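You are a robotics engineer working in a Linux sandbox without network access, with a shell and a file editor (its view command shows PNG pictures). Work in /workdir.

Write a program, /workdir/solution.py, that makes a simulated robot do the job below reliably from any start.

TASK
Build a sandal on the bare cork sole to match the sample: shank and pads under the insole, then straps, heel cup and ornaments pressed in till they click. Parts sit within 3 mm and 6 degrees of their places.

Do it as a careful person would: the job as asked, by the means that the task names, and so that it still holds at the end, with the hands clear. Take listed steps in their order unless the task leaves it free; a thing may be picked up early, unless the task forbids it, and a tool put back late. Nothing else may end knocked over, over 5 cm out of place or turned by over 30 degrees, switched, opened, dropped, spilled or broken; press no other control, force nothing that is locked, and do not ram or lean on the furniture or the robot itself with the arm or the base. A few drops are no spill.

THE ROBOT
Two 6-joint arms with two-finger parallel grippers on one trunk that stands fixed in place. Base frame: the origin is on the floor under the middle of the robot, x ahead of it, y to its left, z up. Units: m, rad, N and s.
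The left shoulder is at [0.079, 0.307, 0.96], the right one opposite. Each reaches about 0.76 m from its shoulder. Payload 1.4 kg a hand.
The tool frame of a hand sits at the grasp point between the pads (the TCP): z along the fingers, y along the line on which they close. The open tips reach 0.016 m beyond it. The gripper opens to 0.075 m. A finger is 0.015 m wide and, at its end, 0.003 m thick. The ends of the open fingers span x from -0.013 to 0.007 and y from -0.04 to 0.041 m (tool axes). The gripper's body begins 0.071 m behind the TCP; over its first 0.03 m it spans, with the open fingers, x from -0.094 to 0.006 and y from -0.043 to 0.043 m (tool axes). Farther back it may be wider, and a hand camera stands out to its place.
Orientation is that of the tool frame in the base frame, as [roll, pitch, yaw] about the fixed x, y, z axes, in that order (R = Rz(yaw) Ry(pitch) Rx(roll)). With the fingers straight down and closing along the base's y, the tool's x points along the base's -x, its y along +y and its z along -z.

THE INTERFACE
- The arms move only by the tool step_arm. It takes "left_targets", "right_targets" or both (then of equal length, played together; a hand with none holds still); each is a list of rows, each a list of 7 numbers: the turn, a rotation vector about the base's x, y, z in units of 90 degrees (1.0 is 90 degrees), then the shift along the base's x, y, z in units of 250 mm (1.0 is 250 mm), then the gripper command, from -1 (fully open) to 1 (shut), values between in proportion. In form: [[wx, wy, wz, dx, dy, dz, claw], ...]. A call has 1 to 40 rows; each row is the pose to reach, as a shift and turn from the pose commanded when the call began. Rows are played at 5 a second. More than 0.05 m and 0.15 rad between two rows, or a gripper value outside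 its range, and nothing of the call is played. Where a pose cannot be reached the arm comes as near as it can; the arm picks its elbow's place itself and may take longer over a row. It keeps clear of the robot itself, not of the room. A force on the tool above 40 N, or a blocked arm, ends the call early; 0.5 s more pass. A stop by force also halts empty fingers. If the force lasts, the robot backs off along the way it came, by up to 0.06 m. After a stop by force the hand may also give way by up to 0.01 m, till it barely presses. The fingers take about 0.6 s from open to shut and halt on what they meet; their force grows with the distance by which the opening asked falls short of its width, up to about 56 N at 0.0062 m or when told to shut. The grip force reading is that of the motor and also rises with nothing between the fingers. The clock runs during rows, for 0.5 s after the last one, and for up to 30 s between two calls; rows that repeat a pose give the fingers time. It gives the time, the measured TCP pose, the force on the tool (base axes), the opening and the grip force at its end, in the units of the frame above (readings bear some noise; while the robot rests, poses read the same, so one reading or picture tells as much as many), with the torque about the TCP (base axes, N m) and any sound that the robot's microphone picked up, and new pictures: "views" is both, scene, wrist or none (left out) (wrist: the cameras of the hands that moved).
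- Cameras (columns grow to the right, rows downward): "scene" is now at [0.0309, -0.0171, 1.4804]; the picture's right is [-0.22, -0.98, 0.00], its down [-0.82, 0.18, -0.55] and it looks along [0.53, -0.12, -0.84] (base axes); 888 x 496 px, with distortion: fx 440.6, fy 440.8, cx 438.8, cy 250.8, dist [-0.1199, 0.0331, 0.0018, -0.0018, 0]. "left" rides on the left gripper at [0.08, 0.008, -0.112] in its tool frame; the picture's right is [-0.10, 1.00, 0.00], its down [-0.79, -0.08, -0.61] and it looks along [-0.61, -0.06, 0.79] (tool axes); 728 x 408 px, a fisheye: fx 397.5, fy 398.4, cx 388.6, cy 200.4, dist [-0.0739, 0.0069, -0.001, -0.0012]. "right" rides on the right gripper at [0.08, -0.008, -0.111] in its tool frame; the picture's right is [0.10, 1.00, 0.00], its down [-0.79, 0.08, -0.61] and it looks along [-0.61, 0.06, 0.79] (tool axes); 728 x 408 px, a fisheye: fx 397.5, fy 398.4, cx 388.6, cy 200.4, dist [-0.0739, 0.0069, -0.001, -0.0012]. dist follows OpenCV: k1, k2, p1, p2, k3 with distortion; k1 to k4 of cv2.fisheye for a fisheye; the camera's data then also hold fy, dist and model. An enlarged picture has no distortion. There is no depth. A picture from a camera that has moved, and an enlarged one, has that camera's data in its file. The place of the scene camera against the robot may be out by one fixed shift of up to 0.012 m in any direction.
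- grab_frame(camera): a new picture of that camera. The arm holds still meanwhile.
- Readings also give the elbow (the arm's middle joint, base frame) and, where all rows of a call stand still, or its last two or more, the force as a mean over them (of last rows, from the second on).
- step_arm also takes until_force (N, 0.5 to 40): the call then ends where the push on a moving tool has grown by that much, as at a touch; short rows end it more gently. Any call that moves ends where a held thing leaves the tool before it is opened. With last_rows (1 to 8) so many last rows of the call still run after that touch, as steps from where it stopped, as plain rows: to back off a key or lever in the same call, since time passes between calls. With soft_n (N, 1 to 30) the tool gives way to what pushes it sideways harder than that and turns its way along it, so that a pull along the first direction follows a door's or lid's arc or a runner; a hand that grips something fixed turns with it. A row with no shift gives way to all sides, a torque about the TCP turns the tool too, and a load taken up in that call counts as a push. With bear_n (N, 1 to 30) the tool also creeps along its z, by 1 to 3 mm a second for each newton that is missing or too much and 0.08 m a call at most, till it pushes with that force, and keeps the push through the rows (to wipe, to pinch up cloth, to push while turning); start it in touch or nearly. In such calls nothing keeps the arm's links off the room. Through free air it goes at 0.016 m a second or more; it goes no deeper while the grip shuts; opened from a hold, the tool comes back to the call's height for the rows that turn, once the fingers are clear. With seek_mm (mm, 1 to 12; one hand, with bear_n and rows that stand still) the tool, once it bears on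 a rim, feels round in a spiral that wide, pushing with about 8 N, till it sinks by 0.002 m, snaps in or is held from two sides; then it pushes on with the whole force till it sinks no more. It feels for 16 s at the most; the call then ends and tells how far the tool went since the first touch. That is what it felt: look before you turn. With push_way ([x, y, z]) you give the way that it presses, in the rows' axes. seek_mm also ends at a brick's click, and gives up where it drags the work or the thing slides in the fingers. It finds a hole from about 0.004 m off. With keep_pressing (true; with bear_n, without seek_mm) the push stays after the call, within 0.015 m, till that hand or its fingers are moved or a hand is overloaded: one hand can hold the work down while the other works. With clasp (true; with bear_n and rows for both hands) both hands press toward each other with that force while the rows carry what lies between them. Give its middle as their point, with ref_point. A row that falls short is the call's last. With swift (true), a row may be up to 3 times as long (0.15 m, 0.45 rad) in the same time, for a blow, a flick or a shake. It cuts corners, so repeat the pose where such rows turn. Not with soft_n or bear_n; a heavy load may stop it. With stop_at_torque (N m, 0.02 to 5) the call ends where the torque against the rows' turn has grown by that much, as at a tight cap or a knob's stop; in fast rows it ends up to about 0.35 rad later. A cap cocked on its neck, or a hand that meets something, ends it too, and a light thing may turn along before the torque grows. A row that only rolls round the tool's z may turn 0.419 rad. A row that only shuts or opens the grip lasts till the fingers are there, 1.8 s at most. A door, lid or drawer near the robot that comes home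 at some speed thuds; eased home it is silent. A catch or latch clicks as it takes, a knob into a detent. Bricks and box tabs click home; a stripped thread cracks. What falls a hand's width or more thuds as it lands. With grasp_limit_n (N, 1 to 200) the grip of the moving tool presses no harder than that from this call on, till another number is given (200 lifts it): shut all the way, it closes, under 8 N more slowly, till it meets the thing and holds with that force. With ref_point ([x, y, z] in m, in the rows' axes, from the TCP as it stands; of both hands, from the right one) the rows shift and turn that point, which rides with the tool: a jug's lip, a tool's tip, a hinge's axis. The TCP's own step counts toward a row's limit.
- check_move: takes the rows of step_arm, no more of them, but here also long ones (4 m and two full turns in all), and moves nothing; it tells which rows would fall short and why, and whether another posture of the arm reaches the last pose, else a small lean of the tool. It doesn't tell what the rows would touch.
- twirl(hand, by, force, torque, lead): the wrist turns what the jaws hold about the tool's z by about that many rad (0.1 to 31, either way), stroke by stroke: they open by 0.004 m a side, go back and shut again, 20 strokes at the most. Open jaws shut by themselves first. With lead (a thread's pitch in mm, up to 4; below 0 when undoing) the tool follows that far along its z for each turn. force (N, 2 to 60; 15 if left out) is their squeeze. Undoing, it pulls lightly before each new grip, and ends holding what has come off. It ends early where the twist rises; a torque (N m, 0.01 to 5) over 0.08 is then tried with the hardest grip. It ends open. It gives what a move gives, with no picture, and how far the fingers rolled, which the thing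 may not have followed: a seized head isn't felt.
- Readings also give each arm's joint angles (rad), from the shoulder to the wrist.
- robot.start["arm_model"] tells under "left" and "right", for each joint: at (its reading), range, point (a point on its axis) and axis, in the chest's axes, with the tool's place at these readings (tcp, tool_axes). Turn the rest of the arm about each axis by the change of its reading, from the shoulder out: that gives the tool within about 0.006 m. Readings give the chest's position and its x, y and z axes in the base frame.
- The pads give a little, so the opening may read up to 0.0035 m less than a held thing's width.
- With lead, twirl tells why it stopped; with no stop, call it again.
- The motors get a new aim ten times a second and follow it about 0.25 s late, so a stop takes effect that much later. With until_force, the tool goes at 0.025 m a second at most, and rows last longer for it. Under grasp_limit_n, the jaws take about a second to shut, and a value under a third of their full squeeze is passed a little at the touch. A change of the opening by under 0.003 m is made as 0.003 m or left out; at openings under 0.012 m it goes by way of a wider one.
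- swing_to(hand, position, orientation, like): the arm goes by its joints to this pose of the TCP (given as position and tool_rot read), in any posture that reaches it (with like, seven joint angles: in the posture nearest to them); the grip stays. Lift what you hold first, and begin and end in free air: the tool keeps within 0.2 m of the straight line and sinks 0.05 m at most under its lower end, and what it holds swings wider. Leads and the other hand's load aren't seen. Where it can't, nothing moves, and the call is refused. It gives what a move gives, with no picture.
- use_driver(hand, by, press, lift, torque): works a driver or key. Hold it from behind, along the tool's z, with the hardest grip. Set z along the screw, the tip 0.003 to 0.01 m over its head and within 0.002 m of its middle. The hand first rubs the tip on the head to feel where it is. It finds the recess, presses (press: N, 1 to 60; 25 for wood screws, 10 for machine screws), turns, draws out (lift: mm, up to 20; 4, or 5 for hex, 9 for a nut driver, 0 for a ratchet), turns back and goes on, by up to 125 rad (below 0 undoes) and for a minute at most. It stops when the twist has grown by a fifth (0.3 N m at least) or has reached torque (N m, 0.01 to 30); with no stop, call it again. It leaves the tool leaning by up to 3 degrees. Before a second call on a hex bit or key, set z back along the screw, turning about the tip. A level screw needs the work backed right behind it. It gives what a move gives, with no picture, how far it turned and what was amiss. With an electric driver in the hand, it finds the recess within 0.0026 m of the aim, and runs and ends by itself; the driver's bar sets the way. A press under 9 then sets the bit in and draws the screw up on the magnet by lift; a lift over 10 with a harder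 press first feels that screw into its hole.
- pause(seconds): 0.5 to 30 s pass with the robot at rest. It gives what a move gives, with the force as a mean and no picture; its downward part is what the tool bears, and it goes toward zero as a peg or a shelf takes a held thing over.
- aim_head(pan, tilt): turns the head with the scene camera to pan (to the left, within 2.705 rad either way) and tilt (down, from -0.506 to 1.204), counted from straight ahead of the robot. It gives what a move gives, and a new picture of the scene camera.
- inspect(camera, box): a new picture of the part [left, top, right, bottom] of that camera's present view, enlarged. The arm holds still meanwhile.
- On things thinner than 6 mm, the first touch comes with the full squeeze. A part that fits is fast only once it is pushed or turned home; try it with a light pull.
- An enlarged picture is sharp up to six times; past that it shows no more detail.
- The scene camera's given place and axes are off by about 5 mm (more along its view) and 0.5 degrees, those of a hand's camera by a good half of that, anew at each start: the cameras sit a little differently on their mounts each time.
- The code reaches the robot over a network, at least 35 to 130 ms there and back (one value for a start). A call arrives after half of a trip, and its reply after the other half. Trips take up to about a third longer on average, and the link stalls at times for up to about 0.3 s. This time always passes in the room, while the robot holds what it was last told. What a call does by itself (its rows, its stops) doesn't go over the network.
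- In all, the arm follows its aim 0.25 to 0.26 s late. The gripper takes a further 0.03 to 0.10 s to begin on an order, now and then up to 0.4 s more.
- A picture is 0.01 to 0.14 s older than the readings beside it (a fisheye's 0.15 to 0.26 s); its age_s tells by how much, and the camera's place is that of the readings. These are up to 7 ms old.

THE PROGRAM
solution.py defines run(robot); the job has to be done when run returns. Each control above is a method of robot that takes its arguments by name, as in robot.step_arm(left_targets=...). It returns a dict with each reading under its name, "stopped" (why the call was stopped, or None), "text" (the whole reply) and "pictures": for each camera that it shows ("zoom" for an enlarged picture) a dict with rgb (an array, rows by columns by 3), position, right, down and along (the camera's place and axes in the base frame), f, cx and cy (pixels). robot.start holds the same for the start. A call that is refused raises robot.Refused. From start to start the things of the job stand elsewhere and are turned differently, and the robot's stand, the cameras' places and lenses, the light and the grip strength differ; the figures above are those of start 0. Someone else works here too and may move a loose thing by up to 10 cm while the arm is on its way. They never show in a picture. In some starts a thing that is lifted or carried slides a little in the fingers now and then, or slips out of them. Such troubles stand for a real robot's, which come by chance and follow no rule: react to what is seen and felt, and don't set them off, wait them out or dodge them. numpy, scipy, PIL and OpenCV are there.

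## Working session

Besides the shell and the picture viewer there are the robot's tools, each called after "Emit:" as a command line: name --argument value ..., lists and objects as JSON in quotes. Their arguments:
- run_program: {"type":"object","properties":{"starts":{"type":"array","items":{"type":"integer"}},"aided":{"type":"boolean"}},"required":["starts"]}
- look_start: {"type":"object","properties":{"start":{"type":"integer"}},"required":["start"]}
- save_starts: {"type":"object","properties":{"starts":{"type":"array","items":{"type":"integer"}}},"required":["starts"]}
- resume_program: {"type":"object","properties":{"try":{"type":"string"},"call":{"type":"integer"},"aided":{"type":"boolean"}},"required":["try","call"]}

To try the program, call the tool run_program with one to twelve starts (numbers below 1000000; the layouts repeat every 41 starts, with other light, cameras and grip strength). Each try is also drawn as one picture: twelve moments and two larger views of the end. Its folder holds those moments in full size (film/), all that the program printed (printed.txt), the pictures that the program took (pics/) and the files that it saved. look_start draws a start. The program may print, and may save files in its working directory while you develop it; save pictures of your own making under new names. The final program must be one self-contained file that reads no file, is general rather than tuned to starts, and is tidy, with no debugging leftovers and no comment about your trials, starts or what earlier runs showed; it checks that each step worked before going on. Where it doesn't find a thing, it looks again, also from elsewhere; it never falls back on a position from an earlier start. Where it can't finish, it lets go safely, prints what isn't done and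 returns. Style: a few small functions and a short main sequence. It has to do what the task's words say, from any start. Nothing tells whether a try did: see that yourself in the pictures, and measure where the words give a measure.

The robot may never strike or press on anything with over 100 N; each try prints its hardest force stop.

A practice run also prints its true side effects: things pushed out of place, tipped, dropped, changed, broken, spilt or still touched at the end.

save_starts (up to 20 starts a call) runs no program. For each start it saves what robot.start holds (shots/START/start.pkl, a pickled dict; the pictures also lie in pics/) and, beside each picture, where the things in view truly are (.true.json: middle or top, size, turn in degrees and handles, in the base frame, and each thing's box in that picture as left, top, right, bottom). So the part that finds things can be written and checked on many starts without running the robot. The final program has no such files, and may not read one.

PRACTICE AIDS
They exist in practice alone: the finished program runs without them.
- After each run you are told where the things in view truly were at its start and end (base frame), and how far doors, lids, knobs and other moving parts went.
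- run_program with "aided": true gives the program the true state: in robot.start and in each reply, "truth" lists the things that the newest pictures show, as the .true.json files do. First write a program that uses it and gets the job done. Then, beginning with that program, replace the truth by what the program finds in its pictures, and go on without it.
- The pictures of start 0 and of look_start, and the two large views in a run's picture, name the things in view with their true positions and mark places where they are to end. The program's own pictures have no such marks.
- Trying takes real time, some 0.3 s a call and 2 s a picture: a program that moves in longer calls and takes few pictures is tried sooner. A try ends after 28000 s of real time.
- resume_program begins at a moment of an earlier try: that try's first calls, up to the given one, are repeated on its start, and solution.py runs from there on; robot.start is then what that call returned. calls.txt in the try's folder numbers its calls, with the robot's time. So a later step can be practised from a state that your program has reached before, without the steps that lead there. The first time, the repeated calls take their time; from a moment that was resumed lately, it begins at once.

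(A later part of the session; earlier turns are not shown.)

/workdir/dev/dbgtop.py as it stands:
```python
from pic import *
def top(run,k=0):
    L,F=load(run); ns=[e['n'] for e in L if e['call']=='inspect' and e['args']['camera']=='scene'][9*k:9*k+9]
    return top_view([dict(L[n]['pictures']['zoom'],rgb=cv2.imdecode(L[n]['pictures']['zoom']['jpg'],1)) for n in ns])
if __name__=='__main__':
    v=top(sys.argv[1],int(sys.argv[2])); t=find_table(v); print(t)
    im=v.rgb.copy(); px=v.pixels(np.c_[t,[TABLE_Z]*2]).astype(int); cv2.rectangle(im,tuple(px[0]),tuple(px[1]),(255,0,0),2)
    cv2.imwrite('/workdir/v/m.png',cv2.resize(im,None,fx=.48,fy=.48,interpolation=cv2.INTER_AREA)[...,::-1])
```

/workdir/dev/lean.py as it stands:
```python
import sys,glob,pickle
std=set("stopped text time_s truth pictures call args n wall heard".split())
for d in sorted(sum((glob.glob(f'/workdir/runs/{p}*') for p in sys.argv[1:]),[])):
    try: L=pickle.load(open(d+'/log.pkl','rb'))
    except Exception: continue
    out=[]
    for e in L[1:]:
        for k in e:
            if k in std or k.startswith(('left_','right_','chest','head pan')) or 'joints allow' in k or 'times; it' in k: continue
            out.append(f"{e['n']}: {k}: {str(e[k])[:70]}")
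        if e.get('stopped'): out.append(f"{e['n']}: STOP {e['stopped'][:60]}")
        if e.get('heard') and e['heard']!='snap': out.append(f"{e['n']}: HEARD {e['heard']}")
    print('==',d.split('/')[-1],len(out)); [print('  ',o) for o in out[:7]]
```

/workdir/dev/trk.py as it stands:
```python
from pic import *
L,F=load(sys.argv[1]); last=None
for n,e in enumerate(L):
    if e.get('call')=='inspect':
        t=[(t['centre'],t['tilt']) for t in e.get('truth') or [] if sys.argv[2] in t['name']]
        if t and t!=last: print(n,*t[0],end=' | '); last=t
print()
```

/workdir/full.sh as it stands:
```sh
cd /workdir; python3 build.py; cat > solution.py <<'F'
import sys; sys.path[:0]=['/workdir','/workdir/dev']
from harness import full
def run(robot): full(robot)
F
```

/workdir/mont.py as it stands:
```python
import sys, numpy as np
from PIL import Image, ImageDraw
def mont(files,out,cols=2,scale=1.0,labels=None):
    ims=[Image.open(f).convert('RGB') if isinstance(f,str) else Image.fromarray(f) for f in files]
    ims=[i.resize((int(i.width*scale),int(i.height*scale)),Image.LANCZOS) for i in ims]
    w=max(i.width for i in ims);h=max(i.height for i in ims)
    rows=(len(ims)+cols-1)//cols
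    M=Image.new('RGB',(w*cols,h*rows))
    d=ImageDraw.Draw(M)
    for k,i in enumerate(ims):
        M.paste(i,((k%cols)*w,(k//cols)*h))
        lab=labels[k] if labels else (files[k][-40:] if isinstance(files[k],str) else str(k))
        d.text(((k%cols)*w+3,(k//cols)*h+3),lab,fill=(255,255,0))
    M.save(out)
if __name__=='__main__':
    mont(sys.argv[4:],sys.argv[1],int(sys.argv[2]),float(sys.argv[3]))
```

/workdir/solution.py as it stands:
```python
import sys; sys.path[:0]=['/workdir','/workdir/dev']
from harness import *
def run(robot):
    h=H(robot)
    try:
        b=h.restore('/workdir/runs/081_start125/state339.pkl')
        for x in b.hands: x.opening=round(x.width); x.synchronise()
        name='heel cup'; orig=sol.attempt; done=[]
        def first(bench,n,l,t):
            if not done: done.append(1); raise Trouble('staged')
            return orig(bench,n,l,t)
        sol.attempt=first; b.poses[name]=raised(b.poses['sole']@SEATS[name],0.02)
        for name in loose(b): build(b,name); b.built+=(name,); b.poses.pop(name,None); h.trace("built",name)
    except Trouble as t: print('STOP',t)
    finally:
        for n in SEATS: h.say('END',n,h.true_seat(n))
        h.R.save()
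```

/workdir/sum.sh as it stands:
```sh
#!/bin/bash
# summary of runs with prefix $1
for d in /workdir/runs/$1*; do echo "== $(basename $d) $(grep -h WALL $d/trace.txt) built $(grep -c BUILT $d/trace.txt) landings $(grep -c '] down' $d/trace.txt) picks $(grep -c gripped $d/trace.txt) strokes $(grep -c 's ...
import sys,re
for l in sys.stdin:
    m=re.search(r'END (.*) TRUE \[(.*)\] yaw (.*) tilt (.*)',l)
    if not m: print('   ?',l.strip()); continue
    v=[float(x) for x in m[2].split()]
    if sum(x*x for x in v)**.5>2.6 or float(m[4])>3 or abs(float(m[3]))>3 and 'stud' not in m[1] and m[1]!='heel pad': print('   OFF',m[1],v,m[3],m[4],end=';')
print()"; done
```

```bash
cd /workdir; python3 dev/trk.py 081_start123 "leather insole" | head -40; ls runs/081_start123/ | grep -i "f02[3-9]\|f03" | grep insole | tr '\n' ' '; sed -n 1,400p src/60_plan.py
```

```text
6 [0.44, 0.148, 0.756] 0 | 248 [0.492, 0.146, 0.749] 11 | 267 [0.501, 0.142, 0.742] 0 | 299 [0.5, 0.141, 0.742] 0 | 322 [0.5, 0.139, 0.764] 0 | 325 [0.517, 0.099, 0.765] 0 | 334 [0.518, 0.099, 0.742] 0 | 345 [0.515, 0.123, 0.758] 1 | 356 [0.522, 0.124, 0.748] 9 | 372 [0.535, 0.125, 0.748] 10 | 394 [0.534, 0.122, 0.771] 9 | 397 [0.568, 0.074, 0.766] 6 | 406 [0.565, 0.072, 0.742] 0 | 418 [0.562, 0.069, 0.755] 1 | 420 [0.567, -0.143, 0.785] 1 | 422 [0.567, -0.143, 0.78] 0 | 424 [0.573, -0.142, 0.783] 1 | 426 [0.57, -0.14, 0.784] 1 | 428 [0.571, -0.14, 0.782] 1 | 430 [0.569, -0.14, 0.776] 1 | 434 [0.57, -0.14, 0.773] 0 | 618 [0.569, -0.14, 0.773] 0 | 631 [0.57, -0.14, 0.773] 0 | 668 [0.568, -0.142, 0.773] 0 | 702 [0.567, -0.142, 0.773] 0 | 
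f0231_insole.jpg f0233_insole.jpg f0250_insole.jpg f0255_insole.jpg f0257_insole.jpg f0270_insole.jpg f0274_insole.jpg f0279_insole.jpg f0281_insole.jpg f0303_insole.jpg f0308_insole.jpg f0310_insole.jpg f0312_insole.jpg f0322_hold_insole.jpg f0325_hold_insole.jpg f0334_insole.jpg f0336_insole.jpg f0345_hold_insole.jpg f0360_insole.jpg f0362_insole.jpg f0375_insole.jpg f0377_insole.jpg f0382_insole.jpg f0387_insole.jpg f0389_insole.jpg f0394_hold_insole.jpg f0397_hold_insole.jpg 

# ---------------------------------------------------------------- planning

LEANS, STANDOFF = range(-50, 51, 10), 0.035
STOP_TILTS = {**dict.fromkeys(UPPERS, (0, 90)), **{name: TILTS[name][1:2] for name in STUDS}}
HALF_TURNS = {"heel cup": (120,), "buckle": (74, 180), **dict.fromkeys(STUDS, (90,))}
SIGHT_LINE = np.linspace((80, 0, -112), (45, 0, -35), 4) * MM


@functools.lru_cache(maxsize=80)
def hand_balls(opening):
    """Balls (x, y, z, radius) that stand for the gripper, in the tool frame."""
    depths = np.r_[16:-24:-4, -24:-63:-9.5]
    front, back, inner, outer = (np.interp(-depths, -np.array(FINGER_RINGS)[:, 0], v) for v in np.array(FINGER_RINGS).T[1:])
    edges = [(front, outer), (back, np.minimum(outer, inner + 3)), ((front + back) / 2, outer / 2 + 1)]
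    balls = [np.c_[x, side * (opening / 2 + y), depths, (16 - depths) / 20] for x, y in edges for side in (-1, 1)]
    balls.append(np.c_[tips(opening) / MM, np.zeros(4)])
    balls.append([(-92, side * (opening / 2 + y), -54, 2) for side in (-1, 1) for y in (4, 16, 28)])
    balls.append([(x, y, -75, 12) for x in (-88, -44, 0) for y in np.linspace(-1, 1, 5) * max(35, opening / 2 + 15)])
    balls.append([(85, 0, -115, 23), (45, 0, -115, 24), (-44, 0, -115, 38), (-44, 0, -155, 38)])
    return np.concatenate(balls) * MM


class Room:
    """Distances to the things on the table, to the wall, to the furniture beside the table and to the robot's body."""
    CELL, LAYERS = 0.002, 80

    def __init__(self, table, things):
        self.table, self.corner = table, np.r_[table[0] - 0.04, TABLE_Z]
        heights = np.zeros(((TABLE_SIZE + 0.08) / self.CELL).astype(int))
        for solid, T in things:
            points = (apply(T, solid.skin[0]) - self.corner) / self.CELL
            cells = np.clip(np.rint(points[:, :2]).astype(int), 0, np.array(heights.shape) - 1)
            np.maximum.at(heights, tuple(cells.T), points[:, 2] - 1)
        layers = [np.full(heights.shape, 0.06, np.float32)]
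        for k in range(self.LAYERS):
            across = (cv2.distanceTransform((heights <= k).astype(np.uint8), cv2.DIST_L2, 3) - 0.5) * self.CELL
            layers.append(np.minimum(across, layers[-1] + 0.8 * self.CELL))
        self.field = np.stack(layers[1:], -1)

    def distances(self, points):
        """From the things, from the surroundings and from the table's top."""
        x, y, z = np.moveaxis(points, -1, 0)
        cells = np.clip(np.rint((points - self.corner) / self.CELL).astype(int), 0, np.array(self.field.shape) - 1)
        things = self.field[tuple(np.moveaxis(cells, -1, 0))] + np.maximum(z - TABLE_Z - self.LAYERS * self.CELL, 0)
        inside = np.minimum(y - self.table[0, 1], self.table[1, 1] - y)
        beside = np.minimum(np.max([inside + 0.045, z - 0.99, 0.12 - x], 0),
                            np.max([inside + 0.11, z - 1.25, self.table[0, 0] + 0.07 - x], 0))
        plate = np.hypot(np.maximum(x - 0.16, 0), np.maximum(np.abs(z - 0.826) - 0.032, 0)) - 0.002
        trunk = np.maximum(x - 0.105, z - 0.96)
        return np.array([things, np.min([beside, self.table[1, 0] - x, plate, trunk], 0), z - TABLE_Z])

    def distance(self, points):
        return self.distances(points)[:2].min(0)

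    def clearances(self, arm, joints, balls):
        """The least of each of those distances for an arm in these postures."""
        T, points, axes = arm.chain(joints)
        links = np.stack([points[:, 2], points[:, 2:4].mean(1), points[:, 3], points[:, 4] + 0.062 * axes[:, 4],
                          points[:, 4] - 0.04 * axes[:, 4]], 1)
        centres = np.concatenate([apply(T, balls[:, :3]), links], 1).astype(np.float32)
        return (self.distances(centres) - np.r_[balls[:, 3], 0.055, 0.05, 0.05, 0.04, 0.04]).min(-1)

    def clearance(self, arm, joints, balls):
        """Least distance of an arm from everything but the table, and its least height over that."""
        things, around, height = self.clearances(arm, joints, balls)
        return np.minimum(things, around), height


class Grasp:
    """A way to hold a part: the tool's pose in the part's frame, and the width between the fingers (mm)."""

    def __init__(self, name, flip, centre, axis, lean, ahead=-UP, spare=5, floor=None, wall=False, pinch=None, cost=0.0,
                 final=True):
        self.cost, self.final, self.width = cost, final, np.inf
        for _ in range(4 if wall else 1):
            y = unit(np.array(axis, float))
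            z = Rotation.from_rotvec(y * np.radians(lean)).apply(unit(ahead - y * (y @ ahead)))
            R = np.c_[np.cross(y, z) * flip, y * flip, z]
            self.T = pose(R, (np.array(centre) - 13 * z) * MM)
            if floor is not None:
                self.T[2, 3] += floor * MM - apply(self.T, tips(0))[:, 2].min()
            held = self.between(name, 20 if wall else 80)
            if len(held) < 12:
                return
            if wall:
                normal = R @ np.linalg.svd(held - held.mean(0), full_matrices=False)[2][2]
                axis = normal * np.sign(normal @ y)
        low, high = held[:, 1].min(), held[:, 1].max()
        if pinch is not None:
            off = abs(apply(self.T, held[held[:, 1] > high - 0.3] * MM)[:, 1].mean() / MM - pinch)
            if off > 2:
                return
        self.T, self.away = self.T @ shift(0, (low + high) / 2 * MM, 0), unit(-z - 2 * ahead) @ R
        if held[:, 2].min() > -50 and (high - low < 8.5 or not wall):
            self.width, self.opening = high - low, round(min(OPEN, high - low + 2 * spare))

    def entries(self, askew):
        """Poses of the tool in which to shut the fingers: a thin part turns into line when it is pinched askew."""
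        angles = np.array([-0.42, -0.21, 0.21, 0.42]) * min(1, 10 / self.width)
        turns = np.r_[turn(0, angles), turn(2, angles)] if askew else np.eye(3)[None]
        return self.T @ shift(0, 0, 0.013) @ pose(turns) @ shift(0, 0, -0.013)

    def between(self, name, reach):
        """Points of the part (mm, tool frame) that lie in the fingers' way."""
        x, y, z = points = apply(inv(self.T), SOLIDS[name].skin[0]).T / MM
        rings = np.array(FINGER_RINGS)
        back, outer = (np.interp(-z, -rings[:, 0], rings[:, k]) for k in (2, 4))
        return points.T[(z < 17) & (x < 7.5) & (x > np.minimum(back, -7.5)) & (np.abs(y) < reach / 2 + outer)]


def strap_grasps(name):
    """From above by the edges; by the wall while it lies on an edge; and by a leg, aslant, to stand it up."""
    (line, normals), edge = arch_of(name), SLOTS[name][3] / 2 + 3
    yield from (dict(centre=(0, 0, line[:, 1].max() - 5), axis=(0, 1, 0), lean=lean, spare=4) for lean in LEANS)
    legs = [(0, z, slant) for z in (11, 13, 17, 24, 32) for slant in (-45, 43, 47, 51, 53) if z < 0.5 * line[:, 1].max()]
    walls = [(i, line[i, 1], slant) for i in np.linspace(1, len(line) // 2, 5).astype(int) for slant in range(-45, 46, 15)]
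    for (i, z, slant), side in itertools.product(legs + walls, (1, -1)):
        yield dict(centre=(line[i, 0], side * (edge - (edge / 2 - 3 if slant > 30 else 9)), z), lean=side * slant, wall=True,
                   axis=(normals[i, 0], 0, normals[i, 1]), ahead=np.array([0, -side, 0]), spare=6, final=False)


def cup_grasps(_):
    """Across both sides, where a press bears on all tabs alike; across the front, to stand it up; or by the rim."""
    for y, lean in itertools.product((11, 14, 17, 20), LEANS):
        yield dict(centre=(0, y, 38), axis=(1, 0, 0), lean=lean, pinch=CUP_MIDDLE)
    for lean in range(-180, 46, 15):
        yield dict(centre=(0, 35, 24), axis=(1, 0, 0), lean=lean, final=False)
    wall = curve(mirrored(CUP_WALL), 29)
    for i, lean in itertools.product((2, 5, 8, 11, 14, 17, 20, 23, 26), range(-75, 76, 15)):
        yield dict(centre=wall[i] - 8 * UP, axis=(*normals_of(wall)[i], 0), lean=lean, spare=4, wall=True, cost=2,
                   final=7 < i < 21)


def round_grasps(name):
    """With the lowest corner of the pads at the middle; and from all sides, for a stud that has fallen over."""
    for lean in range(0, 56, 5):
        c, s = np.cos(np.radians(lean)), np.sin(np.radians(lean))
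        aside = 7.7 * c - 4.2 * s - np.interp(lean, (0, 15, 30, 55), (7.7, 3.7, 1.8, -1))
        yield dict(centre=(0, aside, 0), axis=(1, 0, 0), lean=lean, floor=5.3 if name in STUDS else 3.3)
    for lean, corner in itertools.product(range(0, 181, 15) if name in STUDS else (), (-5.3, 5.3)):
        centre = turn(0, np.radians(lean)) @ (0, corner, 1.5) + 8 * UP
        yield dict(centre=centre, axis=(1, 0, 0), lean=lean, cost=0.5, final=False)


def flat_grasps(name):
    """Square to the part's sides; or askew, where there is no other way to reach it."""
    centre, floor, axes = {"shank": ((0, 0, 0), 1.5, (0,)), "forefoot pad": ((0, 0, 0), 3.3, (90, 0, 35, -35)),
                           "insole": ((-2, -18, 0), -4.5, (1.7,)), "buckle": ((0, 0, 0), 2.4, (90, 0, 65, -65))}[name]
    for (rank, yaw), lean in itertools.product(enumerate(axes), (-57, *LEANS, 57)):
        yield dict(centre=centre, axis=turn(2, np.radians(yaw))[:, 0], lean=lean, cost=1.5 * rank, final=rank < 2,
                   floor=0.3 if name == "buckle" and rank else floor)
    if name == "shank":
        for y, slope, lean in itertools.product((-27, 27), (-30, -20, -10, 10, 20, 30), (-25, 0, 25)):
            yield dict(centre=(0, y, 1), axis=turn(1, np.radians(slope))[:, 0], lean=lean, cost=abs(slope) / 10, final=False)
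    elif name == "buckle":
        for lean, corner in itertools.product((*range(-180, 180, 15), -130, 130), (-4, 0, 4)):
            yield dict(centre=turn(0, np.radians(lean)) @ (0, corner, 1.5) + UP, axis=(1, 0, 0), lean=lean, cost=2, final=False)
    elif name == "insole":
        for lean in (-40, -30, *range(-20, 21, 5), 30, 40):
            yield dict(centre=centre, axis=(1, 0.03, 0), lean=lean, floor=0.6, cost=2 + abs(lean) / 5)
        for slope, lean in itertools.product((-12, -6, 6, 12), (-20, 0, 20)):
            yield dict(centre=(-2, -18, -abs(slope) / 2), axis=(1, 0.03, np.radians(slope)), lean=lean, cost=3, final=False)


@functools.cache
def grasps_of(name):
    ways = strap_grasps if name in ARCHES else cup_grasps if name in UPPERS else round_grasps if name in ROUND else flat_grasps
    grasps = [Grasp(name, flip, **way) for way in ways(name) for flip in (1, -1)]
    return [grasp for grasp in grasps if grasp.width < OPEN - 4]


def grazing(tools, least):
    """By how much the camera's view of the fingers is less steep than this."""
    return np.maximum(least - tools[..., 2, :3] @ unit(SIGHT_LINE[0]), 0)


def seating_cost(name, grasp):
    """Cost of seeing the part and its seat from a low angle; infinite for a grasp that cannot seat it."""
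    return grazing(grasp.T, 0.6) * (30 if name == "insole" else 10) if grasp.final else np.inf


def posture_costs(arm, room, tools, opening):
    """Cost of bringing the tool to each of these poses; infinite where that cannot be done."""
    costs, can = np.full(len(tools), np.inf), np.flatnonzero(tools[:, 2, 2] < -0.5)
    joints, play = arm.inverse(tools[can])
    can, joints, play = (v[play > 0.06] for v in (can, joints, play))
    hover, hover_play = arm.inverse(backed(tools[can], STANDOFF + 0.005))
    play = np.min([play, hover_play, arm.inverse(raised(tools[can], 0.02))[1]], 0)
    can, joints, hover, play = (v[play > 0.04] for v in (can, joints, hover, play))
    if len(can):
        balls = hand_balls(opening)
        free, height = room.clearance(arm, joints, balls)
        free = np.minimum(free, room.clearance(arm, hover, balls[balls[:, 2] < -0.05])[0])
        cramped = 0.006 / np.maximum(free, 2e-4) - 5000 * np.minimum(free, 0) + 0.001 / np.maximum(height, 1e-4)
        strained = 4 * (1 + tools[can, 2, 2]) + 0.08 / play + np.interp(joints[:, 2], (0.5, 0.8, 1.1, 1.4), (9, 3, 0.8, 0))
        blinkered = 3 * np.clip(1 - room.distance(apply(tools[can], SIGHT_LINE)).min(1) / 0.035, 0, 1)
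        costs[can] = np.where((free > -0.004) & (height > 0.0005), cramped + strained + blinkered, np.inf)
    return costs


def laid_down(name, poses, grip, opening):
    """Resting poses of a held part, leant and lifted just enough for the hand to clear the table, and what that costs."""
    _, first, kind = np.unique(poses[:, 2].round(4) + 0.0, axis=0, return_index=True, return_inverse=True)
    leans, balls = np.radians([0, -3, 3, -6, 6, -9, 9]), hand_balls(opening)
    turns = grip @ pose(turn(1, leans)) @ inv(grip)
    ways = poses[first, None] @ turns
    bottom = apply(ways, SOLIDS[name].points)[..., 2].min(-1)
    drop = np.maximum(bottom + 0.0015 - (apply(ways @ grip, balls[:, :3])[..., 2] - balls[:, 3]).min(-1), 0)
    tipsy = np.abs(25 * leans + 800 * leans ** 3 * (name in ARCHES))
    costs = np.where(drop < 0.015, tipsy + 0.7 * drop / MM, np.inf)
    best = (kind.ravel(), costs.argmin(1)[kind.ravel()])
    return pose(p=np.outer((TABLE_Z - bottom + drop)[best], UP)) @ poses @ turns[best[1]], costs[best]


def grasp_costs(arms, room, name, poses):
    """Costs by arm, grasp and pose of the part."""
    return np.array([[g.cost + posture_costs(arm, room, poses @ g.T, g.opening) for g in grasps_of(name)] for arm in arms])


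def stop_costs(arms, room, name, poses):
    """Costs of putting the part down, and of taking it up, by arm, grasp and resting pose."""
    costs = np.full((2, len(arms), len(grasps_of(name)), len(poses)), np.inf, np.float32)
    for (a, arm), (g, grasp) in itertools.product(enumerate(arms), enumerate(grasps_of(name))):
        laid, awkward = laid_down(name, poses, grasp.T, grasp.opening)
        can = np.isfinite(awkward)
        costs[:, a, g, can] = grasp.cost + awkward[can] + posture_costs(arm, room, laid[can] @ grasp.T, grasp.opening)
        costs[1, a, g] += np.where(awkward > 0.65, np.inf, 12 * grazing(laid @ grasp.T, 0.4))
    return costs


def free_places(name, room, tilts):
    """Resting poses on free spots of the table, for a part to be put down and taken anew."""
    (x0, y0), (x1, y1) = room.table
    spots = np.array([(x, y, TABLE_Z) for x in np.arange(max(x0 + 0.06, 0.26), min(x1 - 0.07, 0.58), 0.01)
                      for y in np.arange(max(y0 + 0.12, -0.5), min(y1 - 0.12, 0.5), 0.01)])
    free = room.distance(spots) - min(SOLIDS[name].radius, 0.042)
    merit, chosen = np.where(free > 0.008, np.minimum(free, 0.04), 0), []
    while merit.max() > 0 and len(chosen) < 36:
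        chosen.append(spots[merit.argmax()])
        merit[np.linalg.norm(spots - chosen[-1], axis=1) < 0.055] = 0
    poses = [lying(name, tilt, x, y, yaw) for x, y, _ in chosen for tilt in tilts for yaw in yaws_of(name, tilt, 20)]
    poses = np.reshape(poses, (-1, 4, 4))
    points = apply(poses, few(SOLIDS[name].skin[0]))
    return poses[(room.distance(points).min(1) > 0.008) & ((points[..., :2] > room.table[0]) & (points[..., :2] < room.table[1])).all((1, 2))]


class Plan:
    """What the rest of a part's way to its seat costs, by arm and grasp, directly or by way of stops on the table."""

    def __init__(self, arms, name, T, seat_pose, room):
        self.arms, self.name, self.room, self.twins = arms, name, room, twins_of(name)
        self.half_turns = HALF_TURNS.get(name, ()) if T[2, 2] < -0.3 else ()
        self.stops = self.onward = None
        self.seats = shift(0, 0, 0.012 if name in INLAYS else 0.005) @ seat_pose @ self.twins
        self.ahead = 2 * grasp_costs(arms, room, name, self.seats).min(2) + [seating_cost(name, g) for g in grasps_of(name)]

    def consider_stops(self):
        """Works out in which poses the part can be put down, and the cost from each onward."""
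        if self.stops is None:
            places = free_places(self.name, self.room, STOP_TILTS.get(self.name, (0,)) + self.half_turns)
            twins = self.twins[::12 if self.name in STUDS else 2 if self.name in ROUND else 1]
            self.stops = (places[:, None] @ twins).reshape(-1, 4, 4)
            down, up = stop_costs(self.arms, self.room, self.name, self.stops)
            if self.half_turns:
                rests = np.array([settled(self.name, T) @ twins for T in places]).reshape(-1, 4, 4)
                up = stop_costs(self.arms, self.room, self.name, rests)[1]
            for _ in range(3):
                onward = (up + self.ahead[..., None]).min((0, 1)).reshape(-1, len(twins)).min(1)
                self.onward = 6 + np.repeat(onward, len(twins))
                self.ahead = np.minimum(self.ahead, (down + self.onward).min(2, initial=np.inf))

    def options(self, T, room, habit, askew):
        """The best of the ways to take the part at T: its whole cost, its own share of that, arm, grasp and tool pose."""
        grasps, rest = grasps_of(self.name), (afloat if perched(self.name, T) else settled)(self.name, T)
        tools = np.array([(rest @ self.twins[:, None] @ grasp.entries(askew)).reshape(-1, 4, 4) for grasp in grasps])
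        openings = [min(OPEN, grasp.opening + 8 * askew) for grasp in grasps]
        own = np.array([[grasp.cost + 4 * askew + posture_costs(arm, room, *way) for grasp, *way in zip(grasps, tools, openings)]
                        for arm in self.arms]) + 12 * grazing(tools, 0.4)
        if (own + self.ahead[..., None]).min() > 10.5:
            self.consider_stops()
        tools = T @ inv(rest) @ tools
        costs = own + self.ahead[..., None]
        for cost, arm in zip(costs, self.arms):
            hovers = arm.inverse(backed(tools, STANDOFF))[0]
            cost += habit * np.minimum(np.abs(hovers - arm.joints).max(-1), 0.6)
            cost += sum(4 * np.exp(-10 * np.square(hovers - joints).sum(-1)) for joints in arm.failed)
        a, g, k = np.unravel_index(costs.argmin(), costs.shape)
        grasp = copy.copy(grasps[g])
        grasp.opening = openings[g]
        return costs[a, g, k], own[a, g, k], self.arms[a], grasp, tools[g, k]

    def choose(self, T, room, habit):
        """The best arm, grasp and tool pose for the part at T: by habit near the present posture, and unlike any that failed."""
        best = self.options(T, room, habit, False)
        if best[1] > 12 or np.isinf(best[0]):
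            best = min(best, self.options(T, room, habit, True), key=lambda option: option[0])
        if np.isinf(best[0]):
            raise Trouble(f"no hand can get at the {self.name}")
        return best[2:]

    def goal(self, arm, grasp, grip):
        """Where to take the part, given the tool's true pose in its frame, and whether that is the seat."""
        opening = grasp.opening
        direct = 2 * posture_costs(arm, self.room, self.seats @ grip, opening) + seating_cost(self.name, grasp)
        if direct.min() > 9:
            self.consider_stops()
            poses, awkward = laid_down(self.name, self.stops, grip, opening)
            away = np.abs(arm.inverse(poses @ grip)[0] - arm.joints).max(-1)
            costs = posture_costs(arm, self.room, poses @ grip, opening) + awkward + self.onward + 0.3 * away
            if costs.min(initial=np.inf) < direct.min():
                return poses[costs.argmin()], False
        if np.isinf(direct.min()):
            raise Trouble(f"there is no place for the {self.name}")
        return self.seats[direct.argmin()], True


def route(hand, goal, room, load=None):
    """Corners of a short, clear way to these joint positions. A load (points in the tool frame) stays over the table."""
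    def lifts(joints):
        raised = [hand.inverse(shift(0, 0, h) @ hand.forward(joints)) for h in (0.03, 0.06, 0.1, 0.15)]
        return [joints] + [u for u, play in raised if play > 0.04]

    def drawn_in(joints, part):
        return joints + part * (TUCKED - joints) * [0, 1, 1, 1, 1, 0]

    start, best = hand.joints, (np.inf, None)
    balls = hand_balls(round(max(hand.width, hand.opening)))
    balls = balls if load is None else np.r_[balls, np.c_[load, np.zeros(len(load))]]
    for a, b, part in itertools.product(lifts(start), lifts(goal), (0, 0.25, 0.55, 1)):
        corners = np.array([start, a, drawn_in(a, part), drawn_in(b, part), b, goal])
        run = np.r_[0, np.cumsum(np.abs(np.diff(corners, axis=0)) @ [0.4, 0.4, 0.3, 0.2, 0.2, 0.08])]
        if run[-1] < best[0]:
            at = np.linspace(0, run[-1], int(run[-1] / 0.015) + 2)
            path = np.stack([np.interp(at, run, joint) for joint in corners.T], 1)
            free = room.clearances(hand, path, balls).T
            ends = np.minimum(free[0], free[-1])
            margins = np.minimum((0.035, 0.025, 0.025), ends + (1, 0.01, 1))
            touches = (free < np.minimum(ends, 0.002) - 0.001).sum(0)
            cost = run[-1] + 800 * (np.maximum(margins - free, 0) ** 2).sum() + touches @ (10, 20, 10)
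            if load is not None:
                cost += 2 * np.maximum(room.table[0] + 0.04 - hand.forward(path)[:, :2, 3], 0).sum()
            best = min(best, (cost, [c for c, step in zip(corners[1:], np.diff(run)) if step > 1e-6] or [goal]), key=lambda b: b[0])
    if best[0] > 20:
        raise Trouble("there is no clear way")
    return best[1]


def viewpoints(hand, room, point, near, far, height, aside=0.12):
    """Joint positions, at least so high over the table, at which the hand's camera sees this point above the fingers."""
    middle, spread = np.array([0, 0.4, 1.5, 0.7, 0, 0]), np.array([1.4, 0.8, 1.0, 0.75, 0.6, 1.8])
    joints = middle + spread * np.random.default_rng(0).uniform(-1, 1, (120000, 6))
    local = apply(inv(hand.forward(joints) @ hand.mount), np.array([point]))[:, 0]
    distance = np.linalg.norm(local, axis=1)
    joints = joints[(unit(local) @ unit(np.array([0, -0.17, 1])) > np.cos(aside)) & (distance > near) & (distance < far)]
    free, above = room.clearance(hand, joints, hand_balls(OPEN))
    tools = hand.forward(joints)
    return joints[(free > 0.04) & (above > height) & (tools[:, 2, 2] < -0.6) & ((tools @ hand.mount)[:, 2, 2] < -0.6)]
```

```bash
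cd /workdir/runs/081_start123; python3 ../../mont.py ../../v/m.png 3 0.5 f0231_insole.jpg f0233_insole.jpg f0250_insole.jpg f0257_insole.jpg f0336_insole.jpg f0345_hold_insole.jpg
```

```text
(no output)
```

View /workdir/v/m.png

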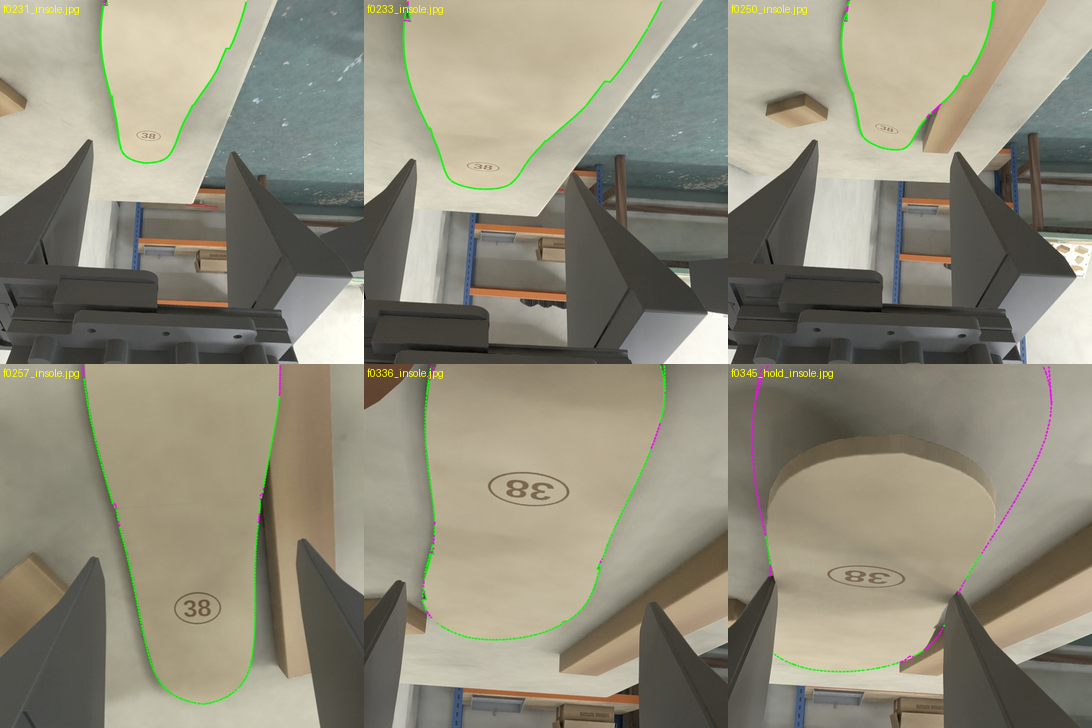

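```bash
cd /workdir; cat dev/tsurvey.py | head -30; ./full.sh; python3 -c "print([(s,s%41) for s in range(131,153)])"
```

```text
from dbgtop import *
import dbgtop, pic as P, os
from tf import TRUE
from multiprocessing import Pool
def one(run):
    f=f'/workdir/v/top_{run}.pkl'
    if not os.path.exists(f):
        v=top(run,0); L,F=load(run); tr={}
        for e in L[:18]:
            for t in e.get('truth') or []: tr[t['name']]=t
        d={k:x for k,x in v.__dict__.items() if k not in('rgb','blurs')}
        pickle.dump((d,cv2.imencode('.jpg',v.rgb,[1,97,cv2.IMWRITE_JPEG_SAMPLING_FACTOR,cv2.IMWRITE_JPEG_SAMPLING_FACTOR_444])[1],tr),open(f,'wb')); P._c.clear()
    d,jpg,tr=pickle.load(open(f,'rb')); v=Picture.__new__(Picture); v.__dict__.update(d); v.blurs={}; v.rgb=cv2.imdecode(jpg,1)
    table=find_table(v); names=("sole","sample","stand","sign",*SEATS)
    found=Finder(v,table).search({n:sandal(()) if n=='sole' else SOLIDS[n] for n in names},{})
    out=[]
    for n in names:
        k=[x for kk,x in tr.items() if kk.startswith(TRUE.get(n,n))]
        if n not in found: out.append('-'+n)
        elif k and np.linalg.norm((middle_of(n,found[n])-k[0]['centre'])[:2])>.025: out.append(f"!{n}@{(middle_of(n,found[n])[:2]-table[0]).round(3)}")
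    return run,out
if __name__=='__main__':
    runs=[os.path.basename(r) for p in sys.argv[1:] for r in sorted(glob.glob(f'/workdir/runs/{p}*')) if os.path.exists(r+'/fits.pkl')]
    with Pool(2) as pool:
        for run,out in pool.imap(one,runs):
            if out: print(run,out,flush=True)
    print(len(runs),'runs')
[(131, 8), (132, 9), (133, 10), (134, 11), (135, 12), (136, 13), (137, 14), (138, 15), (139, 16), (140, 17), (141, 18), (142, 19), (143, 20), (144, 21), (145, 22), (146, 23), (147, 24), (148, 25), (149, 26), (150, 27), (151, 28), (152, 29)]
```

Emit:
run_program --starts '[131,132,133,134,135,136,137,138]' --aided true

```text
start 131: the program ran to its end; ended at 1054 s after 511 calls; force stops 0; side effects: none; picture: runs/084_start131/film.png
truly, at the start (base frame, m): cork sole middle [0.364, -0.126, 0.757], turned 178.0 degrees; shoe shank middle [0.432, 0.22, 0.755], turned -146.0 degrees; heel pad middle [0.26, -0.044, 0.744], turned -38.0 degrees; forefoot pad middle [0.491, 0.126, 0.744], turned 156.0 degrees; leather insole middle [0.246, 0.225, 0.756], turned 173.0 degrees; heel cup middle [0.388, -0.317, 0.763], turned 48.0 degrees; toe strap middle [0.236, -0.181, 0.749], turned 24.0 degrees; wide strap middle [0.258, -0.308, 0.767], turned -161.0 degrees; instep strap middle [0.249, -0.423, 0.753], turned 154.0 degrees; small dome stud middle [0.494, -0.323, 0.747], turned -82.0 degrees; sandal buckle middle [0.508, -0.42, 0.762], turned -151.0 degrees; large dome stud middle [0.37, -0.476, 0.747], turned 27.0 degrees; insole rest middle [0.247, 0.226, 0.747], turned -97.0 degrees; sample sign middle [0.54, -0.305, 0.765], turned -90.0 degrees; ornament stand middle [0.475, -0.438, 0.749], turned -61.0 degrees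; finished sandal middle [0.507, -0.061, 0.795], turned 171.0 degrees
truly, at the end (base frame, m): cork sole middle [0.365, -0.126, 0.757], turned 178.0 degrees; shoe shank middle [0.367, -0.109, 0.768], turned 178.0 degrees; heel pad middle [0.37, -0.036, 0.766], turned -155.0 degrees; forefoot pad middle [0.361, -0.18, 0.766], turned -4.0 degrees; leather insole middle [0.364, -0.127, 0.773], turned 177.0 degrees; heel cup middle [0.37, -0.027, 0.793], turned 177.0 degrees; toe strap middle [0.359, -0.2, 0.782], turned -3.0 degrees; wide strap middle [0.365, -0.156, 0.791], turned 177.0 degrees; instep strap middle [0.367, -0.104, 0.802], turned 177.0 degrees; small dome stud middle [0.359, -0.2, 0.802], turned -84.0 degrees; sandal buckle middle [0.365, -0.156, 0.818], turned 177.0 degrees; large dome stud middle [0.367, -0.104, 0.842], turned -7.0 degrees; insole rest middle [0.247, 0.226, 0.747], turned -97.0 degrees

start 132: the program ran to its end; ended at 1130 s after 545 calls; force stops 0; side effects: none; picture: runs/084_start132/film.png
truly, at the start (base frame, m): cork sole middle [0.533, 0.033, 0.757], turned -177.0 degrees; shoe shank middle [0.507, 0.289, 0.755], turned 157.0 degrees; heel pad middle [0.678, 0.275, 0.744], turned 119.0 degrees; forefoot pad middle [0.605, 0.254, 0.744], turned -142.0 degrees; leather insole middle [0.409, 0.303, 0.756], turned 175.0 degrees; heel cup middle [0.402, -0.129, 0.763], turned -131.0 degrees; toe strap middle [0.423, 0.111, 0.749], turned 119.0 degrees; wide strap middle [0.569, -0.191, 0.757], turned 9.0 degrees; instep strap middle [0.435, -0.354, 0.753], turned 64.0 degrees; small dome stud middle [0.539, -0.245, 0.747], turned 114.0 degrees; sandal buckle middle [0.643, -0.371,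 0.762], turned 141.0 degrees; large dome stud middle [0.49, -0.165, 0.747], turned 4.0 degrees; insole rest middle [0.41, 0.304, 0.747], turned -95.0 degrees; shank block middle [0.507, 0.289, 0.746], turned -113.0 degrees; finished sandal middle [0.662, 0.008, 0.795], turned -176.0 degrees; sample sign middle [0.69, -0.205, 0.765], turned -90.0 degrees
truly, at the end (base frame, m): cork sole middle [0.53, 0.032, 0.757], turned -176.0 degrees; leather insole middle [0.531, 0.031, 0.773], turned -176.0 degrees; heel cup middle [0.524, 0.131, 0.793], turned -175.0 degrees; toe strap middle [0.533, -0.042, 0.782], turned 4.0 degrees; wide strap middle [0.534, 0.002, 0.791], turned 4.0 degrees; instep strap middle [0.531, 0.054, 0.802], turned -176.0 degrees; small dome stud middle [0.533, -0.042, 0.802], turned -164.0 degrees; sandal buckle middle [0.534, 0.002, 0.818], turned -176.0 degrees; large dome stud middle [0.531, 0.054, 0.842], turned 38.0 degrees; insole rest middle [0.41, 0.304, 0.747], turned -95.0 degrees
heel cup: it slipped out of the fingers

start 133: the program ran to its end; ended at 1077 s after 541 calls; force stops 0; side effects: none; picture: runs/084_start133/film.png
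truly, at the start (base frame, m): cork sole middle [0.362, -0.074, 0.757], turned -179.0 degrees; shoe shank middle [0.502, 0.154, 0.755], turned -156.0 degrees; heel pad middle [0.574, 0.153, 0.744], turned 15.0 degrees; forefoot pad middle [0.53, 0.327, 0.744], turned 57.0 degrees; leather insole middle [0.304, 0.241, 0.756], turned 171.0 degrees; heel cup middle [0.356, -0.269, 0.763], turned -13.0 degrees; toe strap middle [0.462, -0.147, 0.749], turned 92.0 degrees; wide strap middle [0.455, -0.574, 0.757], turned 113.0 degrees; instep strap middle [0.299, -0.457, 0.753], turned -107.0 degrees; small dome stud middle [0.283, -0.207, 0.747], turned -102.0 degrees; sandal buckle middle [0.497, -0.413, 0.762], turned 148.0 degrees; large dome stud middle [0.302, -0.351, 0.747], turned 3.0 degrees; insole rest middle [0.305, 0.242, 0.747], turned -99.0 degrees; shank block middle [0.502, 0.154, 0.746], turned -66.0 degrees; finished sandal middle [0.567, -0.071, 0.795], turned -179.0 degrees; ornament stand middle [0.466, -0.393, 0.749], turned -122.0 degrees
truly, at the end (base frame, m): cork sole middle [0.362, -0.074, 0.757], turned -179.0 degrees; shoe shank middle [0.363, -0.057, 0.768], turned -180.0 degrees; heel pad middle [0.362, 0.016, 0.766], turned -5.0 degrees; forefoot pad middle [0.363, -0.129, 0.766], turned 0.0 degrees; leather insole middle [0.362, -0.074, 0.773], turned -179.0 degrees; heel cup middle [0.362, 0.025, 0.793], turned -179.0 degrees; toe strap middle [0.361, -0.148, 0.782], turned -179.0 degrees; wide strap middle [0.364, -0.104, 0.791], turned -179.0 degrees; instep strap middle [0.364, -0.052, 0.802], turned -179.0 degrees; small dome stud middle [0.361, -0.148, 0.802], turned -28.0 degrees; sandal buckle middle [0.364, -0.104,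 0.818], turned -180.0 degrees; large dome stud middle [0.364, -0.052, 0.842], turned 79.0 degrees; insole rest middle [0.305, 0.242, 0.747], turned -99.0 degrees

start 134: the program ran to its end; ended at 1228 s after 608 calls; force stops 0; side effects: none; picture: runs/084_start134/film.png
truly, at the start (base frame, m): cork sole middle [0.469, -0.091, 0.757], turned -180.0 degrees; shoe shank middle [0.581, 0.212, 0.755], turned -177.0 degrees; heel pad middle [0.347, 0.043, 0.744], turned -71.0 degrees; forefoot pad middle [0.591, 0.157, 0.744], turned 141.0 degrees; leather insole middle [0.343, 0.231, 0.756], turned 177.0 degrees; heel cup middle [0.475, -0.341, 0.763], turned -9.0 degrees; toe strap middle [0.36, -0.09, 0.749], turned 94.0 degrees; wide strap middle [0.553, -0.544, 0.757], turned 33.0 degrees; instep strap middle [0.368, -0.353, 0.753], turned 99.0 degrees; small dome stud middle [0.494, -0.241, 0.747], turned -24.0 degrees; sandal buckle middle [0.617, -0.432, 0.762], turned -177.0 degrees; large dome stud middle [0.626, -0.38, 0.747], turned -96.0 degrees; insole rest middle [0.343, 0.232, 0.747], turned -93.0 degrees; finished sandal middle [0.61, -0.104, 0.795], turned -177.0 degrees; sample sign middle [0.64, -0.305, 0.765], turned -90.0 degrees; shank block middle [0.581, 0.212, 0.746], turned -87.0 degrees
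truly, at the end (base frame, m): cork sole middle [0.469, -0.09, 0.757], turned -179.0 degrees; heel pad middle [0.468, 0.0, 0.766], turned -49.0 degrees; forefoot pad middle [0.469, -0.144, 0.766], turned 1.0 degrees; leather insole middle [0.469, -0.09, 0.773], turned -179.0 degrees; heel cup middle [0.468, 0.009, 0.793], turned -179.0 degrees; toe strap middle [0.467, -0.164, 0.782], turned 1.0 degrees; wide strap middle [0.471, -0.12, 0.791], turned -179.0 degrees; instep strap middle [0.47, -0.068, 0.802], turned -179.0 degrees; small dome stud middle [0.467, -0.164, 0.802], turned -54.0 degrees; sandal buckle middle [0.471, -0.12, 0.818], turned -180.0 degrees; large dome stud middle [0.47, -0.068, 0.842], turned -96.0 degrees; insole rest middle [0.343, 0.232, 0.747], turned -93.0 degrees

start 135: the program ran to its end; ended at 1192 s after 632 calls; force stops 0; side effects: none; picture: runs/084_start135/film.png
truly, at the start (base frame, m): cork sole middle [0.417, -0.076, 0.757], turned 50.0 degrees; shoe shank middle [0.574, 0.149, 0.755], turned 155.0 degrees; heel pad middle [0.606, 0.349, 0.744], turned 2.0 degrees; forefoot pad middle [0.434, 0.102, 0.744], turned -134.0 degrees; leather insole middle [0.34, 0.25, 0.756], turned 179.0 degrees; heel cup middle [0.551, -0.277, 0.763], turned 136.0 degrees; toe strap middle [0.344, -0.244, 0.749], turned 180.0 degrees; wide strap middle [0.39, -0.515, 0.757], turned -101.0 degrees; instep strap middle [0.372, -0.386, 0.753], turned -105.0 degrees; sandal buckle middle [0.572, -0.375, 0.762], turned 180.0 degrees; large dome stud middle [0.492, -0.467, 0.747], turned -83.0 degrees; insole rest middle [0.34, 0.251, 0.747], turned -91.0 degrees; ornament stand middle [0.535, -0.375, 0.749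], turned -90.0 degrees; shank block middle [0.574, 0.149, 0.746], turned -115.0 degrees; finished sandal middle [0.62, -0.047, 0.795], turned -179.0 degrees; sample sign middle [0.64, -0.255, 0.765], turned -90.0 degrees
truly, at the end (base frame, m): cork sole middle [0.415, -0.076, 0.757], turned 50.0 degrees; shoe shank middle [0.428, -0.088, 0.768], turned 50.0 degrees; heel pad middle [0.484, -0.135, 0.766], turned 169.0 degrees; forefoot pad middle [0.374, -0.041, 0.766], turned -130.0 degrees; leather insole middle [0.416, -0.076, 0.773], turned 50.0 degrees; heel cup middle [0.491, -0.141, 0.793], turned 50.0 degrees; toe strap middle [0.361, -0.026, 0.782], turned -130.0 degrees; wide strap middle [0.392, -0.058, 0.791], turned 50.0 degrees; instep strap middle [0.431, -0.092, 0.802], turned -130.0 degrees; small dome stud middle [0.361, -0.026, 0.802], turned 147.0 degrees; sandal buckle middle [0.392, -0.058, 0.818], turned -130.0 degrees; large dome stud middle [0.431, -0.092, 0.842], turned 76.0 degrees; insole rest middle [0.341, 0.251, 0.747], turned -91.0 degrees
heel cup: the fingers missed the heel cup

start 136: the program ran to its end; ended at 1128 s after 570 calls; force stops 0; side effects: none; picture: runs/084_start136/film.png
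truly, at the start (base frame, m): cork sole middle [0.45, 0.01, 0.757], turned -180.0 degrees; shoe shank middle [0.412, 0.35, 0.755], turned 168.0 degrees; heel pad middle [0.517, 0.468, 0.744], turned 97.0 degrees; forefoot pad middle [0.382, 0.458, 0.744], turned 74.0 degrees; leather insole middle [0.292, 0.415, 0.756], turned -177.0 degrees; heel cup middle [0.449, -0.325, 0.763], turned -26.0 degrees; toe strap middle [0.244, -0.272, 0.749], turned -128.0 degrees; wide strap middle [0.308, -0.05, 0.757], turned -153.0 degrees; instep strap middle [0.346, -0.315, 0.753], turned -78.0 degrees; small dome stud middle [0.237, -0.201, 0.747], turned -56.0 degrees; sandal buckle middle [0.545, -0.224, 0.762], turned 176.0 degrees; large dome stud middle [0.307, -0.169, 0.747], turned -120.0 degrees; ornament stand middle [0.508, -0.222, 0.749], turned -94.0 degrees; shank block middle [0.412, 0.35, 0.746], turned -102.0 degrees; insole rest middle [0.292, 0.416, 0.747], turned -87.0 degrees; finished sandal middle [0.576, 0.125, 0.795], turned -179.0 degrees
truly, at the end (base frame, m): cork sole middle [0.449, 0.01, 0.757], turned 180.0 degrees; shoe shank middle [0.451, 0.027, 0.768], turned 0.0 degrees; heel pad middle [0.451, 0.1, 0.766], turned 110.0 degrees; forefoot pad middle [0.448, -0.044, 0.766], turned 0.0 degrees; leather insole middle [0.45, 0.009, 0.773], turned 180.0 degrees; heel cup middle [0.45, 0.109, 0.793], turned 180.0 degrees; toe strap middle [0.446, -0.064, 0.782], turned 180.0 degrees; wide strap middle [0.451, -0.02, 0.791], turned 0.0 degrees; instep strap middle [0.451, 0.032, 0.802], turned 0.0 degrees; small dome stud middle [0.446, -0.064, 0.802], turned -145.0 degrees; sandal buckle middle [0.451, -0.02, 0.818], turned 180.0 degrees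; large dome stud middle [0.451, 0.032, 0.842], turned -74.0 degrees; insole rest middle [0.292, 0.416, 0.747], turned -87.0 degrees; vacuum flask middle [0.35, -0.67, 1.086], turned 0.0 degrees; shank block middle [0.413, 0.35, 0.746], turned -102.0 degrees

start 137: the program ran to its end; ended at 1138 s after 568 calls; force stops 0; side effects: none; picture: runs/084_start137/film.png
truly, at the start (base frame, m): cork sole middle [0.384, 0.025, 0.757], turned 178.0 degrees; shoe shank middle [0.407, 0.232, 0.755], turned 160.0 degrees; heel pad middle [0.513, 0.374, 0.744], turned 117.0 degrees; forefoot pad middle [0.433, 0.357, 0.744], turned 49.0 degrees; leather insole middle [0.283, 0.297, 0.756], turned -179.0 degrees; heel cup middle [0.368, -0.199, 0.763], turned 23.0 degrees; toe strap middle [0.264, -0.159, 0.749], turned -50.0 degrees; wide strap middle [0.367, -0.347, 0.757], turned 73.0 degrees; instep strap middle [0.275, -0.325, 0.753], turned 2.0 degrees; small dome stud middle [0.281, -0.078, 0.747], turned -65.0 degrees; sandal buckle middle [0.536, -0.352, 0.762], turned 163.0 degrees; large dome stud middle [0.278, -0.396, 0.747], turned -177.0 degrees; shank block middle [0.407, 0.232, 0.746], turned -110.0 degrees; insole rest middle [0.283, 0.298, 0.747], turned -89.0 degrees; finished sandal middle [0.548, 0.008, 0.795], turned 180.0 degrees; sample sign middle [0.59, -0.205, 0.765], turned -90.0 degrees
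truly, at the end (base frame, m): cork sole middle [0.383, 0.024, 0.757], turned 178.0 degrees; shoe shank middle [0.384, 0.042, 0.768], turned -2.0 degrees; heel pad middle [0.386, 0.115, 0.766], turned 53.0 degrees; forefoot pad middle [0.381, -0.029, 0.766], turned -1.0 degrees; leather insole middle [0.382, 0.024, 0.773], turned 178.0 degrees; heel cup middle [0.387, 0.124, 0.793], turned 178.0 degrees; toe strap middle [0.378, -0.049, 0.782], turned -2.0 degrees; wide strap middle [0.384, -0.005, 0.791], turned 178.0 degrees; instep strap middle [0.385, 0.046, 0.802], turned 178.0 degrees; small dome stud middle [0.378, -0.049, 0.802], turned 174.0 degrees; sandal buckle middle [0.384, -0.005, 0.818], turned 178.0 degrees; large dome stud middle [0.385, 0.046, 0.842], turned 49.0 degrees; insole rest middle [0.283, 0.298, 0.747], turned -89.0 degrees; vacuum flask middle [0.35, -0.77, 1.086], turned 0.0 degrees; shank block middle [0.407, 0.232, 0.746], turned -110.0 degrees

start 138: the program ran to its end; ended at 1094 s after 555 calls; force stops 0; side effects: none; picture: runs/084_start138/film.png
truly, at the start (base frame, m): cork sole middle [0.385, 0.047, 0.757], turned 179.0 degrees; shoe shank middle [0.396, 0.308, 0.755], turned 178.0 degrees; heel pad middle [0.269, 0.178, 0.744], turned -95.0 degrees; forefoot pad middle [0.471, 0.331, 0.744], turned 139.0 degrees; leather insole middle [0.254, 0.401, 0.756], turned -169.0 degrees; heel cup middle [0.316, -0.193, 0.763], turned -11.0 degrees; toe strap middle [0.229, -0.386, 0.749], turned -170.0 degrees; wide strap middle [0.417, -0.133, 0.757], turned -178.0 degrees; instep strap middle [0.256, -0.074, 0.753], turned -44.0 degrees; small dome stud middle [0.232, -0.281, 0.747], turned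 -173.0 degrees; sandal buckle middle [0.477, -0.292, 0.762], turned 176.0 degrees; large dome stud middle [0.437, -0.359, 0.747], turned 164.0 degrees; ornament stand middle [0.44, -0.289, 0.749], turned -94.0 degrees; sample sign middle [0.54, -0.155, 0.765], turned -90.0 degrees; finished sandal middle [0.521, 0.049, 0.795], turned -176.0 degrees; shank block middle [0.396, 0.308, 0.746], turned -92.0 degrees
truly, at the end (base frame, m): cork sole middle [0.384, 0.048, 0.757], turned 179.0 degrees; shoe shank middle [0.385, 0.065, 0.768], turned -1.0 degrees; heel pad middle [0.386, 0.138, 0.766], turned 167.0 degrees; forefoot pad middle [0.382, -0.006, 0.766], turned -180.0 degrees; leather insole middle [0.384, 0.047, 0.773], turned 179.0 degrees; heel cup middle [0.387, 0.147, 0.793], turned 179.0 degrees; toe strap middle [0.38, -0.026, 0.782], turned 179.0 degrees; wide strap middle [0.385, 0.018, 0.791], turned 179.0 degrees; instep strap middle [0.386, 0.07, 0.802], turned -1.0 degrees; small dome stud middle [0.38, -0.026, 0.802], turned 112.0 degrees; sandal buckle middle [0.385, 0.018, 0.818], turned 179.0 degrees; large dome stud middle [0.386, 0.07, 0.842], turned 58.0 degrees; insole rest middle [0.254, 0.403, 0.747], turned -79.0 degrees; vacuum flask middle [0.3, -0.72, 1.086], turned 0.0 degrees; shank block middle [0.397, 0.308, 0.746], turned -92.0 degrees
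heel pad: it slipped out of the fingers
```

```bash
cd /workdir; ./sum.sh 084 | cut -c1-220 | head -60; python3 dev/lean.py 084 | grep -v "so far" | head
```

```text
== 084_start131 [511] WALL 1092 MB 466 built 11 landings 11 picks 16 strokes 1

== 084_start132 [545] WALL 1268 MB 487 built 11 landings 13 picks 17 strokes 0
[417] TROUBLE it slipped out of the fingers

== 084_start133 [541] WALL 1159 MB 469 built 11 landings 12 picks 18 strokes 1

== 084_start134 [608] WALL 1275 MB 482 built 11 landings 13 picks 19 strokes 2

== 084_start135 [632] WALL 1316 MB 488 built 11 landings 18 picks 19 strokes 1
[428] TROUBLE the fingers missed the heel cup

== 084_start136 [570] WALL 1268 MB 468 built 11 landings 15 picks 16 strokes 2

== 084_start137 [568] WALL 1260 MB 484 built 11 landings 12 picks 17 strokes 3

== 084_start138 [555] WALL 1249 MB 497 built 11 landings 12 picks 18 strokes 0
[106] TROUBLE it slipped out of the fingers

== 084_start131 0
== 084_start132 43
   416: stopped in row 5 (left hand): the held thing left the tool; the commanded pose is now the measured o
   416: STOP stopped in row 5 (left hand): the held thing left the tool; 
   500: stopped in row 5 (right hand): the arm was blocked (hand on something outside); the commanded pose is
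   500: STOP stopped in row 5 (right hand): the arm was blocked (hand on 
== 084_start133 0
== 084_start134 0
== 084_start135 0
== 084_start136 1
```

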